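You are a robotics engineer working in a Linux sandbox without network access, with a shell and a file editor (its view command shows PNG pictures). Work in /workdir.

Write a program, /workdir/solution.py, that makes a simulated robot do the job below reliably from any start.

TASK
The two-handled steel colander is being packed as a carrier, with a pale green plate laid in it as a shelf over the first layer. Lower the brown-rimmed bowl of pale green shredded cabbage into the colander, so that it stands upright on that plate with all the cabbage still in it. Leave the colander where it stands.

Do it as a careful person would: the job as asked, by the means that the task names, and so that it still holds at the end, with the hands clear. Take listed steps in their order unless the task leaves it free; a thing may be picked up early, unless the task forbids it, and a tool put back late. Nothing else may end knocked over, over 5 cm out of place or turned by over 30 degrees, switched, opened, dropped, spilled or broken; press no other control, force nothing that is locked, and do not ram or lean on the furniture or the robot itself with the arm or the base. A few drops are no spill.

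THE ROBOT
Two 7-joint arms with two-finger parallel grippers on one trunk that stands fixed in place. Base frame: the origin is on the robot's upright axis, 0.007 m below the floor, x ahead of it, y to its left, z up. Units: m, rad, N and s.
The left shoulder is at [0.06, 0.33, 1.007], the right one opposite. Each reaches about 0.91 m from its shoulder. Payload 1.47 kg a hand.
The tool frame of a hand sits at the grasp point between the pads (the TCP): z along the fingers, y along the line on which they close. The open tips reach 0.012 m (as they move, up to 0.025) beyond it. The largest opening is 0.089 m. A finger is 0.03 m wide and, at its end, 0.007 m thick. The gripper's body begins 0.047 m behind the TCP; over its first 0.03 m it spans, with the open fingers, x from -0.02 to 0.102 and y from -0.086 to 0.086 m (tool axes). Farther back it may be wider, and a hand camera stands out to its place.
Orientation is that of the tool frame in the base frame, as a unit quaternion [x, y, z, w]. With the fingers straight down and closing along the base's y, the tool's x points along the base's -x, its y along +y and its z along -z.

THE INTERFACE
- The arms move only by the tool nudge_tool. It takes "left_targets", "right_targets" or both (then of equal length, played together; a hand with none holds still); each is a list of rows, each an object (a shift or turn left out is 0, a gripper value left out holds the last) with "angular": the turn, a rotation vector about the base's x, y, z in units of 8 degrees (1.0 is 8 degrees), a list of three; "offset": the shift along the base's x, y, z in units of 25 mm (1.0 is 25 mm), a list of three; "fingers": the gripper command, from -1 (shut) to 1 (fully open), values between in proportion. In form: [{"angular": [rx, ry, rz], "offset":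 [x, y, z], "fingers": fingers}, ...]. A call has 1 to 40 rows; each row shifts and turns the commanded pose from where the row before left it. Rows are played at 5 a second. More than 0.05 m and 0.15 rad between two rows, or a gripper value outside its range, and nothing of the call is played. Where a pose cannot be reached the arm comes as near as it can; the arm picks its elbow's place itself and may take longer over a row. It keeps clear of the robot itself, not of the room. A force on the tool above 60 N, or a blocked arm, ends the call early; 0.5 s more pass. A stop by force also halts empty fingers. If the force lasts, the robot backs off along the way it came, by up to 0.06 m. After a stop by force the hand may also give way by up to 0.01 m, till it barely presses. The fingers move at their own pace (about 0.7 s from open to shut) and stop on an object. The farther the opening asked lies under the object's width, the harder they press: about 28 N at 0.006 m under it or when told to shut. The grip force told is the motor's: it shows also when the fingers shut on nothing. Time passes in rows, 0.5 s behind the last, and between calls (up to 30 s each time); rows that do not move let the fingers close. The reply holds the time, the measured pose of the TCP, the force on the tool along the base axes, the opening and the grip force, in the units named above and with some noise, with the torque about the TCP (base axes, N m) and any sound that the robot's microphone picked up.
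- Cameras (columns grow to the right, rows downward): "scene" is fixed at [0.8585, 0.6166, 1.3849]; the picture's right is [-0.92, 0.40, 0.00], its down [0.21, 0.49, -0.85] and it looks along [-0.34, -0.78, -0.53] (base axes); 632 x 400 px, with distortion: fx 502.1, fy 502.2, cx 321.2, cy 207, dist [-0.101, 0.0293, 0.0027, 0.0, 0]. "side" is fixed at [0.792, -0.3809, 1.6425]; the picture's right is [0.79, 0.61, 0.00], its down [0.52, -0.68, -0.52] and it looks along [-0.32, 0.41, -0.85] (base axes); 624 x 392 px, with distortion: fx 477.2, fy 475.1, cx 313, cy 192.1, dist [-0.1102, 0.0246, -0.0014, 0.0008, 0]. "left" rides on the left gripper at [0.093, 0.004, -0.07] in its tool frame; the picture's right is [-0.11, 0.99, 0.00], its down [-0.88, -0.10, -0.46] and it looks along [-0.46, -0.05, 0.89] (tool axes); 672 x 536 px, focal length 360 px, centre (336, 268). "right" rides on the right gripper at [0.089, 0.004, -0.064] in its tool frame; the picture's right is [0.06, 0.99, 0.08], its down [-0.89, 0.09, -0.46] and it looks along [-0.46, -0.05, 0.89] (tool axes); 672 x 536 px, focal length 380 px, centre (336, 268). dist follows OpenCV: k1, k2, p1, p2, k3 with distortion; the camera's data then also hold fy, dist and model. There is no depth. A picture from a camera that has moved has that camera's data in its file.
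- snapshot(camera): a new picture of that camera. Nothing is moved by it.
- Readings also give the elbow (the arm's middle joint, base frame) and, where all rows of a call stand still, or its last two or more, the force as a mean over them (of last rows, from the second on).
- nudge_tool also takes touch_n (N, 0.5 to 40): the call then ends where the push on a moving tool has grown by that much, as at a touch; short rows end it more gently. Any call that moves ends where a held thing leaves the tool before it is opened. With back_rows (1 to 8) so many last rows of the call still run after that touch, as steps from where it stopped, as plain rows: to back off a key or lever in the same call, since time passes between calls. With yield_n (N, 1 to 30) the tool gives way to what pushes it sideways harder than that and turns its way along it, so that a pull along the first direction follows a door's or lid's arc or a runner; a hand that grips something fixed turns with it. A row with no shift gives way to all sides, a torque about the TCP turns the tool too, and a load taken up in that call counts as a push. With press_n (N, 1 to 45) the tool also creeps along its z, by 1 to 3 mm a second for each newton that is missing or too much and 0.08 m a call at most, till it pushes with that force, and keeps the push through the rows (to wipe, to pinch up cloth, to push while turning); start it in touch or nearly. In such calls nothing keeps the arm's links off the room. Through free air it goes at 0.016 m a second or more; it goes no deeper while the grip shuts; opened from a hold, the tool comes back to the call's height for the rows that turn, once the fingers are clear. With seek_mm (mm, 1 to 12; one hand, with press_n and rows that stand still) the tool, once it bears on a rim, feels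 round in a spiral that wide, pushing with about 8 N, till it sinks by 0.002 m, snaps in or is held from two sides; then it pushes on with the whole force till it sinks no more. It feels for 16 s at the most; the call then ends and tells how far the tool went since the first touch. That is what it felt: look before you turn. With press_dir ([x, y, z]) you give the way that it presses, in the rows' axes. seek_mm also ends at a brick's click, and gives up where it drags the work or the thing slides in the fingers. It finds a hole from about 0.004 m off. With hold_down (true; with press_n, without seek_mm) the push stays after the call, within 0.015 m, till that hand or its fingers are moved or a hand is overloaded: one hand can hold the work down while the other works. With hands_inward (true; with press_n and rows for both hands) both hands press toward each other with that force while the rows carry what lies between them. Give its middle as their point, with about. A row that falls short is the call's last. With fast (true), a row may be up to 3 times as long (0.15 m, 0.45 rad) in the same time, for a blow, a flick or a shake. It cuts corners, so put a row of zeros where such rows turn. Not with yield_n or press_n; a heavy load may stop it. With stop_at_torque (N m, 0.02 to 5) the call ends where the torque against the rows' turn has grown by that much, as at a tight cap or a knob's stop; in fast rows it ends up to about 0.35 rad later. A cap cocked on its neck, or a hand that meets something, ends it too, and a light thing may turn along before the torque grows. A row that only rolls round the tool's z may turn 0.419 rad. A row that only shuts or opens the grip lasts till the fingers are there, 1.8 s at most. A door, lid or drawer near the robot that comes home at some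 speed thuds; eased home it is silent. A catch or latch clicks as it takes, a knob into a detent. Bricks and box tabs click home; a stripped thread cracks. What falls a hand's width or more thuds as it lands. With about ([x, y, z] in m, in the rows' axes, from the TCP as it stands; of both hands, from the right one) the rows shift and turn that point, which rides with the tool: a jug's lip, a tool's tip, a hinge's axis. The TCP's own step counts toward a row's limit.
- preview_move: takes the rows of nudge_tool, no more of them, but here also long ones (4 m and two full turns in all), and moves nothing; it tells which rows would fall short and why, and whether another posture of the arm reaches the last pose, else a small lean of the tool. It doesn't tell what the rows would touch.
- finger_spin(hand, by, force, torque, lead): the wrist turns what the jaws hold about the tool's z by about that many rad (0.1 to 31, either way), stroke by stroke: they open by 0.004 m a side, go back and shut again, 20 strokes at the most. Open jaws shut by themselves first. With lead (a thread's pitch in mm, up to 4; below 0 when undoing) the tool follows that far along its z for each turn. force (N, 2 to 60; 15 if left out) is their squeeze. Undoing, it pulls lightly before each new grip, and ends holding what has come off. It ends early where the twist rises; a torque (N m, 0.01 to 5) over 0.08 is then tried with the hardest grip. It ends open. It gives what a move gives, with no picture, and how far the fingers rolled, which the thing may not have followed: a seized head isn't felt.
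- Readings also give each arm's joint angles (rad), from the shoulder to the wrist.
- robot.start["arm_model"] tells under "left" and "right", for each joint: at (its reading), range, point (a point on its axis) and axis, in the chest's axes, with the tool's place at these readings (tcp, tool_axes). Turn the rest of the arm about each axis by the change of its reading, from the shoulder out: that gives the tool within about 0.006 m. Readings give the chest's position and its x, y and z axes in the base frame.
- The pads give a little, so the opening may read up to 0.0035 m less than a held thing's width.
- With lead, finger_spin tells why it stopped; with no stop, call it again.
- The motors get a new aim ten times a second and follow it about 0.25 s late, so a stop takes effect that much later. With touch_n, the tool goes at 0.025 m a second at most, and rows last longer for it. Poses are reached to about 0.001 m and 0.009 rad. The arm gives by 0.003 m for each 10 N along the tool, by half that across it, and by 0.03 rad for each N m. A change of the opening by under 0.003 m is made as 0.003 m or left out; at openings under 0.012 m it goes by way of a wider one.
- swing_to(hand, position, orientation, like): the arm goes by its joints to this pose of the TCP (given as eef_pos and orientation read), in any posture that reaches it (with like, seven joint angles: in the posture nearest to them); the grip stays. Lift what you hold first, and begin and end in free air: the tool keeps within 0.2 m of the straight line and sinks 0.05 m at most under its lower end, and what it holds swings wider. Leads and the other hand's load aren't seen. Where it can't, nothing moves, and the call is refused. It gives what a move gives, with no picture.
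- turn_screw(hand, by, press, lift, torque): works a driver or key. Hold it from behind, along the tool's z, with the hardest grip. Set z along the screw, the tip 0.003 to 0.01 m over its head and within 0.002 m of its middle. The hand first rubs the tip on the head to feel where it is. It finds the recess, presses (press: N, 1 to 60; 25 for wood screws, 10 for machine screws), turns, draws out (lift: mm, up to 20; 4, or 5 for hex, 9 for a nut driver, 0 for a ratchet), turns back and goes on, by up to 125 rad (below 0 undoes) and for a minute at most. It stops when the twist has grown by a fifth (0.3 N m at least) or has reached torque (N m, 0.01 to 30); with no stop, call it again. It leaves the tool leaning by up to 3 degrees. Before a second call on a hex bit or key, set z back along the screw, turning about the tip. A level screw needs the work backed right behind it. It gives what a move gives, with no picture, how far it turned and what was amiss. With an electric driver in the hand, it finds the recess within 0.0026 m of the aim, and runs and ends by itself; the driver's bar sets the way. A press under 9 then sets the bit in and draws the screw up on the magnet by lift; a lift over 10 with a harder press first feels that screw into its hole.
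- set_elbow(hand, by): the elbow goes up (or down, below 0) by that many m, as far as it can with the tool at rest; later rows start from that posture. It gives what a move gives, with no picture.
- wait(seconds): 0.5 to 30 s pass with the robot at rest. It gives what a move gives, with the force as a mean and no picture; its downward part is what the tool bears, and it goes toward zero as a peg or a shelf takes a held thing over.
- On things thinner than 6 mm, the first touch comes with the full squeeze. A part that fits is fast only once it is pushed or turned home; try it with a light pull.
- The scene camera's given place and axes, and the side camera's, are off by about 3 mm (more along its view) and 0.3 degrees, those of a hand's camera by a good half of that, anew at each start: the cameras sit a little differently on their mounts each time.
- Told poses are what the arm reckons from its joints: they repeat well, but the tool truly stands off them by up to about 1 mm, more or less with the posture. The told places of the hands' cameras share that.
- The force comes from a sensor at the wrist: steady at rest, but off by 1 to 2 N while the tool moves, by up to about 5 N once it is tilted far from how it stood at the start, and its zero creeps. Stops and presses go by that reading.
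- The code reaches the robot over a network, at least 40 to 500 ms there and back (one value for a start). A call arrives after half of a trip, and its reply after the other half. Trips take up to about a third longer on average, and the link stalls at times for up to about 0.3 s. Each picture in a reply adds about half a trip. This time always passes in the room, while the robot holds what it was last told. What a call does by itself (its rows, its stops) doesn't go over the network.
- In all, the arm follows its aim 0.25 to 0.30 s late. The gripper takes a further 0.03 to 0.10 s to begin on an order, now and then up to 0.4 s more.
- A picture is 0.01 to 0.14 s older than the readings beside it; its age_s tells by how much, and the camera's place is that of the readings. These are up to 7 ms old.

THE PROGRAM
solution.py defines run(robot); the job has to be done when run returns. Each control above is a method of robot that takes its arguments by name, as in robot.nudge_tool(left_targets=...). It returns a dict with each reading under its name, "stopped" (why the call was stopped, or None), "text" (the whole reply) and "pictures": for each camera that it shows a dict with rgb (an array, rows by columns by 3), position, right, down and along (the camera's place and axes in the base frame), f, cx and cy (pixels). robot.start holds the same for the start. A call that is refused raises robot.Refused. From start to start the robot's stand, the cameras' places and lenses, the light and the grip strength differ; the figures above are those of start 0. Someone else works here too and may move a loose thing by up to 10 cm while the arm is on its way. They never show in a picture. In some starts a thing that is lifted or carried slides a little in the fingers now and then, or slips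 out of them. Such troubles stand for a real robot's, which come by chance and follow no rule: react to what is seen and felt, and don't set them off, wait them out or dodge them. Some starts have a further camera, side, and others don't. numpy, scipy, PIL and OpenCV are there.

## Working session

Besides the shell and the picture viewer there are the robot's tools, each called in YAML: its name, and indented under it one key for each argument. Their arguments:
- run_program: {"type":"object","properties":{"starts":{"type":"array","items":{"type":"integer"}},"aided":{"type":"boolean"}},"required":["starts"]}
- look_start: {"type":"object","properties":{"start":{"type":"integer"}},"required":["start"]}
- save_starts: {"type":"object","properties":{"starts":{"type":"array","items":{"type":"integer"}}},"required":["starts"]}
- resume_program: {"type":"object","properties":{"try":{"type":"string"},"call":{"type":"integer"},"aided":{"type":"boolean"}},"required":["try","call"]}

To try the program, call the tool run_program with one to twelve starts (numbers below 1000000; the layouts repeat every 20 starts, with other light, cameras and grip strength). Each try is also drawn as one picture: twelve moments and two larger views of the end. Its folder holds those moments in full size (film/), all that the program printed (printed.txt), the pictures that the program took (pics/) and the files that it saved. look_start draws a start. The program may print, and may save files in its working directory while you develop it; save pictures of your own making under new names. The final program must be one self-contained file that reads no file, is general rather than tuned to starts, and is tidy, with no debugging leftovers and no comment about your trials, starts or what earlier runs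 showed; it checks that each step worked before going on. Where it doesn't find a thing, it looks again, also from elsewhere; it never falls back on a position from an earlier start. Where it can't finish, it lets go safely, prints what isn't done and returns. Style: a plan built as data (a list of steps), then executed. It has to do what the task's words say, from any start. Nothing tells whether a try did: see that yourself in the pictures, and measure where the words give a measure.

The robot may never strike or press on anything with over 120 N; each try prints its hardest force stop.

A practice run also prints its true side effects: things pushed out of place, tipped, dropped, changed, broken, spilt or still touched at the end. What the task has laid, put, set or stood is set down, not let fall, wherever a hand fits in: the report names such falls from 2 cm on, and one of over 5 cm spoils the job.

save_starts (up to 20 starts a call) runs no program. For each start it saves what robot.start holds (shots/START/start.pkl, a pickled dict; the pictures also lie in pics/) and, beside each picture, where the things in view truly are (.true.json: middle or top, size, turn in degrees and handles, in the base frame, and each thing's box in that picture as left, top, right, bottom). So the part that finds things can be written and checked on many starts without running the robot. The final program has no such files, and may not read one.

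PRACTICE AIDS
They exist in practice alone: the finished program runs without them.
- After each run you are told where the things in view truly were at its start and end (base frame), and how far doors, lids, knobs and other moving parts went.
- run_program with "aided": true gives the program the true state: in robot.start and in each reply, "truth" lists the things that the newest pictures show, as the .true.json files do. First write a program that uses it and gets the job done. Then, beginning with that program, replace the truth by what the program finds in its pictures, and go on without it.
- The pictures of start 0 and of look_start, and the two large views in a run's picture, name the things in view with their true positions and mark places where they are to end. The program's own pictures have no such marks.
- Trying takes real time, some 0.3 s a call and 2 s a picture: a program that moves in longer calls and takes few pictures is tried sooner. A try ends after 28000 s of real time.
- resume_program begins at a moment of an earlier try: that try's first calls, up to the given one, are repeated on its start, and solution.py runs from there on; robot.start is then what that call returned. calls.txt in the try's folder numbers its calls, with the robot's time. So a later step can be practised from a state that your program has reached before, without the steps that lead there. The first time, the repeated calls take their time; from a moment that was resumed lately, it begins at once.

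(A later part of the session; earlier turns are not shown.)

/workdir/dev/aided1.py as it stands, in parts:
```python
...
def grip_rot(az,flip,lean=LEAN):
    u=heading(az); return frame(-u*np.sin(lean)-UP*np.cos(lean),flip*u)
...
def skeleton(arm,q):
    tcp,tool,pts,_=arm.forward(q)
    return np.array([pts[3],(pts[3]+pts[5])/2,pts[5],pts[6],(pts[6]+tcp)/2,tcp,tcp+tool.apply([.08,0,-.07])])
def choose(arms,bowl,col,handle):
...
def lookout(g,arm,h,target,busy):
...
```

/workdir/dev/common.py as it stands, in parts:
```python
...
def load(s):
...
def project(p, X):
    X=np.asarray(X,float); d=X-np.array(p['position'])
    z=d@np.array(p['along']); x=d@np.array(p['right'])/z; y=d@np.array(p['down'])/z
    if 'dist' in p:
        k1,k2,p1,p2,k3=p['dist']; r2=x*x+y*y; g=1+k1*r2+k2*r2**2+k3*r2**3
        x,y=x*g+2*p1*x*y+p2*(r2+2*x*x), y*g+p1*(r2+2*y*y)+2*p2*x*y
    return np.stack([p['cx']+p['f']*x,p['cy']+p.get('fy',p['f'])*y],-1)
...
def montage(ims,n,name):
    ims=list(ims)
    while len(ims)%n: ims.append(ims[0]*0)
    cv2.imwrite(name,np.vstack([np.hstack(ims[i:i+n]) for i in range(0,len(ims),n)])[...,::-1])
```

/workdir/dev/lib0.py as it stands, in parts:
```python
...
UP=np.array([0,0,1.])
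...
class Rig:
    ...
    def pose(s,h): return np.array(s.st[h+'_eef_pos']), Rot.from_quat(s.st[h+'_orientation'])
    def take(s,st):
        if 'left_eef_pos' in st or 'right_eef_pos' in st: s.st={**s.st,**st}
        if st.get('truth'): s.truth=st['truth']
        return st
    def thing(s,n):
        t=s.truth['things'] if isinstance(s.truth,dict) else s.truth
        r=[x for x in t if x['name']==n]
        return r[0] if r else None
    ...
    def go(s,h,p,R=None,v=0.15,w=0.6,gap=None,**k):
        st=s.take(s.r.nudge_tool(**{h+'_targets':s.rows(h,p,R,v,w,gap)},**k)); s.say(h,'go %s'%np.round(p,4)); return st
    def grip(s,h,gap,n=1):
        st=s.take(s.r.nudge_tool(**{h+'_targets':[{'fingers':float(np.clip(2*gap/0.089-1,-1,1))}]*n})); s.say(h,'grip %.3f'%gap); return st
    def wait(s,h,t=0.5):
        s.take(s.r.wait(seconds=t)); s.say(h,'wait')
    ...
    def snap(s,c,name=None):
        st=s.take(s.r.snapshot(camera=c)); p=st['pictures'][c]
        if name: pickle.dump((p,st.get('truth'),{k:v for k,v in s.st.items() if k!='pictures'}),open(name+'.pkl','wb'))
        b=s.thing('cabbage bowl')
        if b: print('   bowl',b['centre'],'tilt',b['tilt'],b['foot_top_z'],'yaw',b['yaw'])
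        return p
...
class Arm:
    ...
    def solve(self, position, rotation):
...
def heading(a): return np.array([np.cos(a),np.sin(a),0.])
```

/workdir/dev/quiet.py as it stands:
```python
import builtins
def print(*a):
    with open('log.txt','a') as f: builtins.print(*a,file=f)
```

View /workdir/dev/z.png

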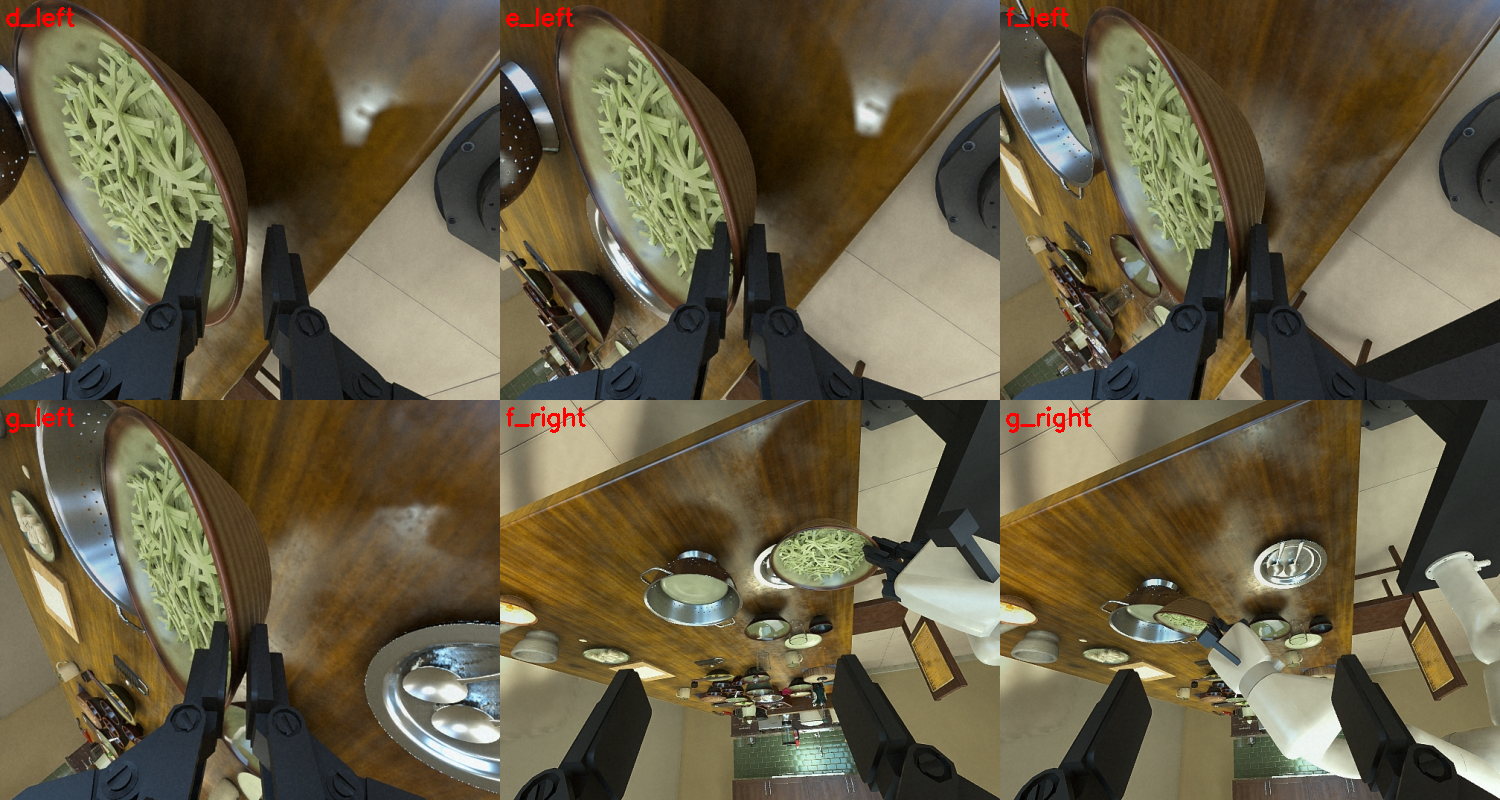

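```bash
cd /workdir; sed '/^def run/,$d' dev/aided1.py > dev/aided_lib.py; cat dev/quiet.py dev/lib0.py dev/aided_lib.py > solution.py; cat >> solution.py <<'E'
def run(robot):
    g=Rig(robot); arms={h:Arm(robot.start,h) for h in('left','right')}
    def say(h,tag):
        t=g.st; b=g.thing('cabbage bowl'); cab=[x for x in g.truth if x['name']=='shredded cabbage']
        print(tag[:4],t[h+'_eef_pos'],'F',t[h+'_ft_force'],'M',t[h+'_moment'],t[h+'_finger_gap'],'STOP' if t['stopped'] else '',b and (b['centre'],b['tilt']),cab and (max(x['tilt'] for x in cab),round(max(x['centre'][2] for x in cab)-b['centre'][2],3)))
    g.say=say
    def bowl(): return np.array(g.thing('cabbage bowl')['centre'])+UP*.0335
    def swing(h,p,R,q): g.take(robot.swing_to(hand=h,position=list(p),orientation=list(R.as_quat()),like=list(q)))
    B=bowl(); c=g.thing('colander'); C=np.array(c['centre'])+UP*.0625
    cost,h,flip,a,b,qs=choose(arms,B,C,np.radians(c['yaw']))[0]; o='left' if h=='right' else 'right'
    swing(o,*lookout(g,arms[o],o,(B+C)/2,np.vstack([skeleton(arms[h],q) for q in qs]))); g.snap(o)
    u=heading(a); R=grip_rot(a,flip); p=B+u*.12+UP*.15; swing(h,p,R,arms[h].solve(p,R))
    for deep,lean,out in ((.006,36,.003),(.010,37,.003),(.014,38,.003),(.010,37,-.002)):
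        B=bowl(); R=grip_rot(a,flip,np.radians(lean)); z=R.apply(UP); y=R.apply([0,flip,0])
        print('--- deep',deep,lean,out)
        at=B+u*.087+z*deep
        g.go(h,at+y*out-z*.05,R,gap=.02)
        g.go(h,at+y*out,R,v=.02,touch_n=4); g.wait(h)
        p,_=g.pose(h); g.go(h,p-y*out,gap=0); g.grip(h,0,2)
        p,_=g.pose(h); g.go(h,p+UP*.05,v=.08); g.wait(h,3); g.snap(h,f'deep{deep}_{out}')
        g.go(h,p+UP*.02,v=.08); g.go(h,p-UP*.005,v=.01,touch_n=5)
        g.grip(h,.016); g.go(h,at-z*.06,v=.03)
    R=grip_rot(a,flip); p=C+u*.075+UP*.08; g.go(h,B+u*.1+UP*.16,R); g.go(h,p,R); print('C',C)
    for lean,r,gap in ((37,.075,.006),(37,.065,.006),(37,.075,.014),(30,.075,.014),(30,.065,.014),(24,.075,.014)):
        print('--- clear',lean,r,gap)
        R=grip_rot(a,flip,np.radians(lean)); C=np.array(g.thing('colander')['centre'])+UP*.0625
        g.go(h,C+u*r+UP*.012,R,gap=gap); g.grip(h,gap); g.go(h,C+u*r-UP*.028,R,v=.005,touch_n=1.5)
    g.go(h,C+u*r+UP*.1)
E
```

```text
(no output)
```

run_program:
  starts: [9]
  aided: true

```text
start 9: the program ran to its end; ended at 162 s after 72 calls; force stops 0; side effects: none; picture: runs/007_start9/film.png
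truly, at the start (base frame, m): cabbage bowl middle [0.479, -0.08, 0.788], turned 79.0 degrees; side plate middle [0.788, 0.056, 0.816], turned 112.0 degrees; shredded cabbage middle [0.497, -0.126, 0.787], turned 79.0 degrees; shredded cabbage middle [0.519, -0.102, 0.787], turned 79.0 degrees; shredded cabbage middle [0.446, -0.116, 0.787], turned 79.0 degrees; serving spoon middle [0.517, 0.1, 0.771], turned 70.0 degrees; shredded cabbage middle [0.479, -0.081, 0.787], turned 79.0 degrees; steel plate middle [0.536, 0.119, 0.769], turned 112.0 degrees; shredded cabbage middle [0.523, -0.056, 0.787], turned 79.0 degrees; steel plate middle [0.536, 0.119, 0.764], turned 112.0 degrees; shredded cabbage middle [0.435, -0.085, 0.787], turned 79.0 degrees; serving spoon middle [0.562, 0.083, 0.771], turned 69.0 degrees; shredded cabbage middle [0.488, -0.038, 0.787], turned 79.0 degrees; shredded cabbage middle [0.449, -0.041, 0.787], turned 78.0 degrees; colander middle [0.783, 0.052, 0.816], turned 104.0 degrees
truly, at the end (base frame, m): cabbage bowl middle [0.488, -0.076, 0.788], turned 81.0 degrees; side plate middle [0.788, 0.056, 0.815], turned 112.0 degrees; colander middle [0.783, 0.052, 0.816], turned 104.0 degrees; serving spoon middle [0.562, 0.083, 0.771], turned 69.0 degrees; shredded cabbage middle [0.532, -0.052, 0.788], turned 78.0 degrees; steel plate middle [0.536, 0.119, 0.769], turned 112.0 degrees; steel plate middle [0.536, 0.119, 0.764], turned 112.0 degrees; shredded cabbage middle [0.529, -0.096, 0.788], turned 81.0 degrees; serving spoon middle [0.517, 0.1, 0.771], turned 70.0 degrees; shredded cabbage middle [0.498, -0.034, 0.787], turned 77.0 degrees; shredded cabbage middle [0.491, -0.077, 0.787], turned 77.0 degrees; shredded cabbage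 middle [0.508, -0.12, 0.787], turned 82.0 degrees; shredded cabbage middle [0.46, -0.035, 0.787], turned 76.0 degrees; shredded cabbage middle [0.459, -0.112, 0.785], turned 83.0 degrees; shredded cabbage middle [0.447, -0.08, 0.785], turned 79.0 degrees; rice paper bowl middle [0.667, 0.41, 0.786], turned 93.0 degrees
```

```bash
cd /workdir; cat $(ls -d runs/*_start9 | tail -1)/log.txt
```

```text
lookout 4.528660748849944 (array([-0.18386917,  0.04116417,  0.        ,  1.4432014 ,  0.49018124,
        1.61005856,  1.67983849]), np.float64(0.26035834340069686), 0.41, np.float64(255.00000000000003))
   bowl [0.479, -0.08, 0.788] tilt 0 [0.754, 0.821] yaw 79.0
--- deep 0.006 36 0.003
go [ [0.3676, -0.1099, 0.8558] F [-0.5, 0.0, 0.8] M [-0.02, -0.01, -0.04] 0.0199  ([0.479, -0.08, 0.788], 0) (1, -0.001)
go [ [0.3968, -0.1022, 0.815] F [0.2, -0.2, 0.4] M [0.02, 0.04, 0.0] 0.0199  ([0.479, -0.08, 0.788], 0) (1, -0.001)
wait [0.3964, -0.1023, 0.8152] F [-0.1, -0.2, 0.5] M [0.02, 0.01, 0.0] 0.0199  ([0.479, -0.08, 0.788], 0) (1, -0.001)
go [ [0.3978, -0.102, 0.8167] F [-0.7, -0.2, 0.7] M [0.04, 0.05, -0.01] 0.0051  ([0.479, -0.08, 0.788], 0) (3, -0.001)
grip [0.3978, -0.1018, 0.8167] F [-1.1, -0.4, 0.4] M [-0.02, 0.14, -0.05] 0.0051  ([0.479, -0.08, 0.788], 0) (3, -0.001)
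go [ [0.3983, -0.1013, 0.8666] F [0.3, -0.6, -6.6] M [-0.05, 0.51, 0.03] 0.0055  ([0.479, -0.079, 0.837], 1) (4, -0.001)
wait [0.3983, -0.1013, 0.8667] F [-0.1, 0.2, -6.5] M [-0.19, 0.54, -0.04] 0.0055  ([0.479, -0.079, 0.837], 0) (3, 0.0)
   bowl [0.479, -0.079, 0.837] tilt 0 [0.803, 0.871] yaw 80.0
go [ [0.3973, -0.1025, 0.837] F [-0.1, -0.3, -6.5] M [-0.13, 0.55, 0.0] 0.0055  ([0.478, -0.08, 0.808], 0) (3, -0.001)
go [ [0.3973, -0.1015, 0.8167] F [-0.5, -0.2, -4.6] M [-0.14, 0.49, 0.0] 0.0055 STOP ([0.478, -0.079, 0.788], 0) (3, -0.001)
grip [0.3978, -0.1011, 0.8166] F [-0.1, 0.0, 0.2] M [0.0, -0.03, -0.02] 0.016  ([0.478, -0.08, 0.788], 0) (3, -0.001)
go [ [0.3642, -0.1108, 0.8655] F [0.0, 0.1, 0.6] M [-0.03, 0.02, -0.04] 0.016  ([0.478, -0.08, 0.788], 0) (3, -0.001)
--- deep 0.01 37 0.003
go [ [0.3692, -0.1092, 0.8517] F [0.0, -0.1, 0.1] M [0.0, -0.02, -0.01] 0.0199  ([0.478, -0.08, 0.788], 0) (3, -0.001)
go [ [0.3977, -0.1015, 0.8108] F [0.0, -0.4, 0.3] M [0.04, 0.0, 0.02] 0.0199  ([0.478, -0.08, 0.788], 0) (4, -0.001)
wait [0.3975, -0.1017, 0.8111] F [0.1, -0.1, 0.2] M [0.01, 0.01, 0.0] 0.0199  ([0.478, -0.08, 0.788], 0) (4, -0.001)
go [ [0.3993, -0.1013, 0.8129] F [-0.9, -0.2, 0.1] M [-0.13, 0.26, -0.03] 0.0051  ([0.478, -0.08, 0.788], 1) (5, 0.0)
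grip [0.3994, -0.1013, 0.8129] F [-1.0, 0.0, 0.3] M [-0.13, 0.32, -0.03] 0.0051  ([0.478, -0.08, 0.788], 1) (5, 0.0)
go [ [0.3992, -0.1009, 0.8623] F [-0.2, 0.4, -6.7] M [-0.2, 0.55, -0.05] 0.0055  ([0.478, -0.079, 0.837], 1) (5, 0.0)
wait [0.3994, -0.1008, 0.8631] F [0.0, 0.0, -6.5] M [-0.16, 0.55, -0.03] 0.0055  ([0.478, -0.079, 0.839], 1) (6, -0.001)
   bowl [0.478, -0.079, 0.839] tilt 1 [0.803, 0.874] yaw 79.0
go [ [0.3997, -0.1024, 0.8335] F [-0.4, 0.2, -6.6] M [-0.18, 0.48, -0.05] 0.0055  ([0.479, -0.081, 0.809], 1) (6, 0.0)
go [ [0.3998, -0.1011, 0.8123] F [0.0, -0.5, -4.5] M [-0.11, 0.45, -0.01] 0.0055 STOP ([0.479, -0.08, 0.788], 1) (6, 0.0)
grip [0.4, -0.1009, 0.8123] F [-0.3, -0.2, 0.6] M [0.02, -0.01, -0.01] 0.016  ([0.48, -0.079, 0.788], 0) (4, -0.001)
go [ [0.3645, -0.1112, 0.8615] F [-0.1, 0.0, 0.5] M [0.0, 0.01, -0.02] 0.016  ([0.48, -0.079, 0.788], 0) (4, -0.001)
--- deep 0.014 38 0.003
go [ [0.3728, -0.1069, 0.8485] F [-0.1, -0.1, 0.4] M [0.0, 0.0, -0.02] 0.0199  ([0.48, -0.079, 0.788], 0) (4, -0.001)
go [ [0.4014, -0.1011, 0.8083] F [-0.9, -0.5, 1.0] M [0.01, -0.06, -0.02] 0.0199  ([0.48, -0.079, 0.788], 0) (8, 0.0)
wait [0.4012, -0.1009, 0.8081] F [-0.6, -0.5, 0.8] M [0.04, -0.06, 0.0] 0.0199  ([0.48, -0.079, 0.788], 0) (9, 0.0)
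go [ [0.4031, -0.1004, 0.8089] F [-0.3, -0.1, -2.6] M [-0.15, 0.5, -0.02] 0.0055  ([0.48, -0.079, 0.788], 1) (12, 0.003)
grip [0.4035, -0.1001, 0.8095] F [-0.6, -0.4, -2.8] M [-0.1, 0.44, -0.01] 0.0055  ([0.48, -0.079, 0.789], 1) (12, 0.002)
go [ [0.4032, -0.1004, 0.8593] F [-0.1, 0.1, -6.4] M [-0.16, 0.54, -0.04] 0.0087  ([0.482, -0.078, 0.823], 6) (6, 0.001)
wait [0.4034, -0.1004, 0.8595] F [-0.2, -0.2, -6.4] M [-0.15, 0.54, -0.02] 0.0087  ([0.482, -0.078, 0.823], 6) (5, 0.001)
   bowl [0.482, -0.078, 0.823] tilt 6 [0.778, 0.868] yaw 80.0
go [ [0.4034, -0.1009, 0.8303] F [0.0, -0.1, -6.5] M [-0.16, 0.55, -0.03] 0.0087  ([0.482, -0.079, 0.794], 6) (5, 0.001)
go [ [0.403, -0.1, 0.815] F [0.0, -0.3, -4.3] M [-0.13, 0.44, -0.01] 0.0051 STOP ([0.485, -0.077, 0.789], 2) (11, 0.002)
grip [0.4041, -0.1, 0.8151] F [-0.5, -0.1, 0.5] M [0.01, -0.04, -0.02] 0.016  ([0.486, -0.077, 0.788], 0) (9, 0.0)
go [ [0.3684, -0.1087, 0.8576] F [-0.1, 0.1, 0.4] M [-0.02, 0.0, -0.04] 0.016  ([0.486, -0.077, 0.788], 0) (9, 0.0)
--- deep 0.01 37 -0.002
go [ [0.3808, -0.1054, 0.8553] F [0.1, 0.1, 1.0] M [-0.03, 0.07, -0.03] 0.0199  ([0.486, -0.077, 0.788], 0) (9, 0.0)
go [ [0.4092, -0.0972, 0.8142] F [0.4, 0.0, 0.5] M [-0.01, 0.06, -0.01] 0.0199  ([0.486, -0.077, 0.788], 0) (9, 0.0)
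wait [0.4089, -0.0974, 0.8145] F [0.3, 0.0, 0.7] M [-0.01, 0.07, -0.01] 0.0199  ([0.486, -0.077, 0.788], 0) (9, 0.0)
go [ [0.4074, -0.0976, 0.8126] F [-0.2, 0.2, 0.3] M [-0.13, 0.48, -0.05] 0.0055  ([0.486, -0.076, 0.788], 1) (8, 0.001)
grip [0.4076, -0.0974, 0.8127] F [-0.3, -0.2, -0.2] M [-0.12, 0.54, -0.02] 0.0055  ([0.486, -0.076, 0.788], 1) (8, 0.001)
go [ [0.4073, -0.0969, 0.8638] F [-0.3, 0.0, -6.7] M [-0.14, 0.52, -0.03] 0.0055  ([0.486, -0.076, 0.84], 1) (9, 0.0)
wait [0.4073, -0.0974, 0.864] F [-0.4, 0.0, -6.7] M [-0.15, 0.49, -0.03] 0.0055  ([0.486, -0.076, 0.84], 1) (9, 0.001)
   bowl [0.486, -0.076, 0.84] tilt 1 [0.805, 0.876] yaw 81.0
go [ [0.4081, -0.0972, 0.8327] F [-0.5, -0.2, -6.5] M [-0.12, 0.5, 0.0] 0.0055  ([0.487, -0.076, 0.809], 1) (9, 0.001)
go [ [0.4082, -0.0973, 0.8119] F [-0.2, 0.1, -4.7] M [-0.1, 0.45, -0.02] 0.0055 STOP ([0.487, -0.076, 0.789], 2) (9, 0.001)
grip [0.4084, -0.0966, 0.8103] F [-0.1, -0.1, 0.4] M [0.0, -0.01, -0.02] 0.016  ([0.488, -0.076, 0.788], 0) (7, 0.0)
go [ [0.3726, -0.1078, 0.8607] F [-0.5, 0.2, -0.2] M [-0.03, -0.1, -0.05] 0.016  ([0.488, -0.076, 0.788], 0) (7, 0.0)
go [ [0.3898, -0.1025, 0.9821] F [-0.3, 0.0, 0.6] M [-0.01, -0.02, -0.03] 0.016  ([0.488, -0.076, 0.788], 0) (7, 0.0)
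go [ [0.7102, 0.0317, 0.958] F [-0.6, -0.3, -0.2] M [0.04, -0.12, -0.02] 0.016  ([0.488, -0.076, 0.788], 0) (7, 0.0)
C [0.783  0.052  0.8785]
--- clear 37 0.075 0.006
go [ [0.7101, 0.0323, 0.8906] F [-0.2, 0.2, 0.5] M [-0.03, -0.01, -0.05] 0.0061  ([0.488, -0.076, 0.788], 0) (7, 0.0)
grip [0.7112, 0.0335, 0.8905] F [0.0, -0.2, 0.2] M [0.02, -0.01, -0.01] 0.0061  ([0.488, -0.076, 0.788], 0) (7, 0.0)
go [ [0.711, 0.0329, 0.8738] F [-0.5, 0.0, 1.2] M [0.0, -0.01, -0.02] 0.0061 STOP ([0.488, -0.076, 0.788], 0) (7, 0.0)
--- clear 37 0.065 0.006
go [ [0.7196, 0.0358, 0.8905] F [0.2, 0.0, 0.6] M [-0.01, 0.04, -0.01] 0.0061  ([0.488, -0.076, 0.788], 0) (7, 0.0)
grip [0.7195, 0.0357, 0.8906] F [0.0, 0.0, 0.6] M [-0.01, 0.02, -0.01] 0.0061  ([0.488, -0.076, 0.788], 0) (7, 0.0)
go [ [0.7196, 0.0351, 0.8769] F [-0.7, 0.0, 1.2] M [0.01, 0.01, -0.03] 0.0061 STOP ([0.488, -0.076, 0.788], 0) (7, 0.0)
--- clear 37 0.075 0.014
go [ [0.7115, 0.0331, 0.8905] F [0.2, 0.0, 0.2] M [0.0, 0.01, -0.02] 0.0141  ([0.488, -0.076, 0.788], 0) (7, 0.0)
grip [0.7115, 0.0331, 0.8904] F [0.0, -0.1, 0.1] M [0.01, -0.01, -0.02] 0.0141  ([0.488, -0.076, 0.788], 0) (7, 0.0)
go [ [0.711, 0.0326, 0.8772] F [-0.7, 0.2, 0.9] M [-0.04, -0.04, -0.05] 0.0141 STOP ([0.488, -0.076, 0.788], 0) (7, 0.0)
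--- clear 30 0.075 0.014
go [ [0.7106, 0.0332, 0.8901] F [0.1, 0.0, 0.4] M [-0.01, 0.02, -0.02] 0.0141  ([0.488, -0.076, 0.788], 0) (7, 0.0)
grip [0.7106, 0.0331, 0.8904] F [0.1, 0.0, 0.3] M [0.0, 0.0, -0.02] 0.0141  ([0.488, -0.076, 0.788], 0) (7, 0.0)
go [ [0.7105, 0.0328, 0.8718] F [0.2, 0.3, 1.1] M [-0.03, 0.06, -0.03] 0.0141 STOP ([0.488, -0.076, 0.788], 0) (7, 0.0)
--- clear 30 0.065 0.014
go [ [0.7201, 0.0359, 0.8905] F [-0.8, 0.0, 0.4] M [-0.01, -0.12, -0.05] 0.0141  ([0.488, -0.076, 0.788], 0) (7, 0.0)
grip [0.7201, 0.0359, 0.8905] F [0.0, 0.2, 0.0] M [-0.02, -0.03, -0.04] 0.0141  ([0.488, -0.076, 0.788], 0) (7, 0.0)
go [ [0.7201, 0.0351, 0.8713] F [-0.7, 0.2, 1.1] M [-0.03, -0.01, -0.04] 0.0141 STOP ([0.488, -0.076, 0.788], 0) (7, 0.0)
--- clear 24 0.075 0.014
go [ [0.7108, 0.0331, 0.8908] F [0.0, -0.4, 0.2] M [0.06, -0.03, 0.0] 0.0141  ([0.488, -0.076, 0.788], 0) (7, 0.0)
grip [0.7107, 0.0329, 0.8907] F [0.2, 0.0, 0.2] M [0.01, 0.02, -0.01] 0.0141  ([0.488, -0.076, 0.788], 0) (7, 0.0)
go [ [0.7105, 0.0329, 0.8681] F [-0.3, 0.3, 0.7] M [-0.02, -0.03, -0.03] 0.0141 STOP ([0.488, -0.076, 0.788], 0) (7, 0.0)
go [ [0.7103, 0.0327, 0.9781] F [-0.3, 0.3, 0.0] M [-0.05, -0.04, -0.05] 0.0141  ([0.488, -0.076, 0.788], 0) (7, 0.0)
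```

```bash
cd /workdir/dev; cat > unwrap.py <<'E'
from common import *
th=np.linspace(0,2*np.pi,360,endpoint=False); U=np.stack([np.cos(th),np.sin(th),0*th],1)
def unwrap(p,c,R,t,lean):
    X=c+U*(R-t)-[0,0,t]; ray=X-p['position']; ray/=np.linalg.norm(ray,axis=1)[:,None]
    tan=np.cross([0,0,1],U); n=np.cross(ray,tan); n/=np.linalg.norm(n,axis=1)[:,None]
    offs=np.linspace(.015,-.015,91)
    uv=project(p,X[None]+offs[:,None,None]*n[None]).astype('f4')
    im=cv2.remap(p['rgb'],uv[...,0],uv[...,1],cv2.INTER_CUBIC)
    inner=np.sum(ray*(U*np.cos(lean)-np.array([0,0,1])*np.sin(lean)),1)>0
    im[-3:,inner]=(0,255,0); im[-3:,~inner]=(255,0,0); im[45,::12]=(0,255,255); im[:,:2]=0
    return im
ims=[]
for s in (1,2,3,7,8):
  for kind in (0,1):
    for tag in ('b','g' if kind else 'c'):
      for cam in ('left','right') + (('scene',) if tag=='b' else ()):
        p,T,_=pickle.load(open(f'../runs/006_start{s}/{tag}_{cam}.pkl','rb'))
        _,T2,_=pickle.load(open(f'../runs/006_start{s}/j_{"left" if s!=8 else "right"}.pkl','rb'))
        if kind==0: t=[x for x in T if x['name']=='cabbage bowl'][0]; ims.append(unwrap(p,np.array(t['centre'])+[0,0,.0335],.088,.0025,.6))
        else: t=[x for x in T+T2 if x['name']=='colander'][0]; ims.append(unwrap(p,np.array(t['centre'])+[0,0,.0625],.118,.0025,.3))
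montage(ims,5,'z.png')
E
python3 unwrap.py
```

```text
(no output)
```

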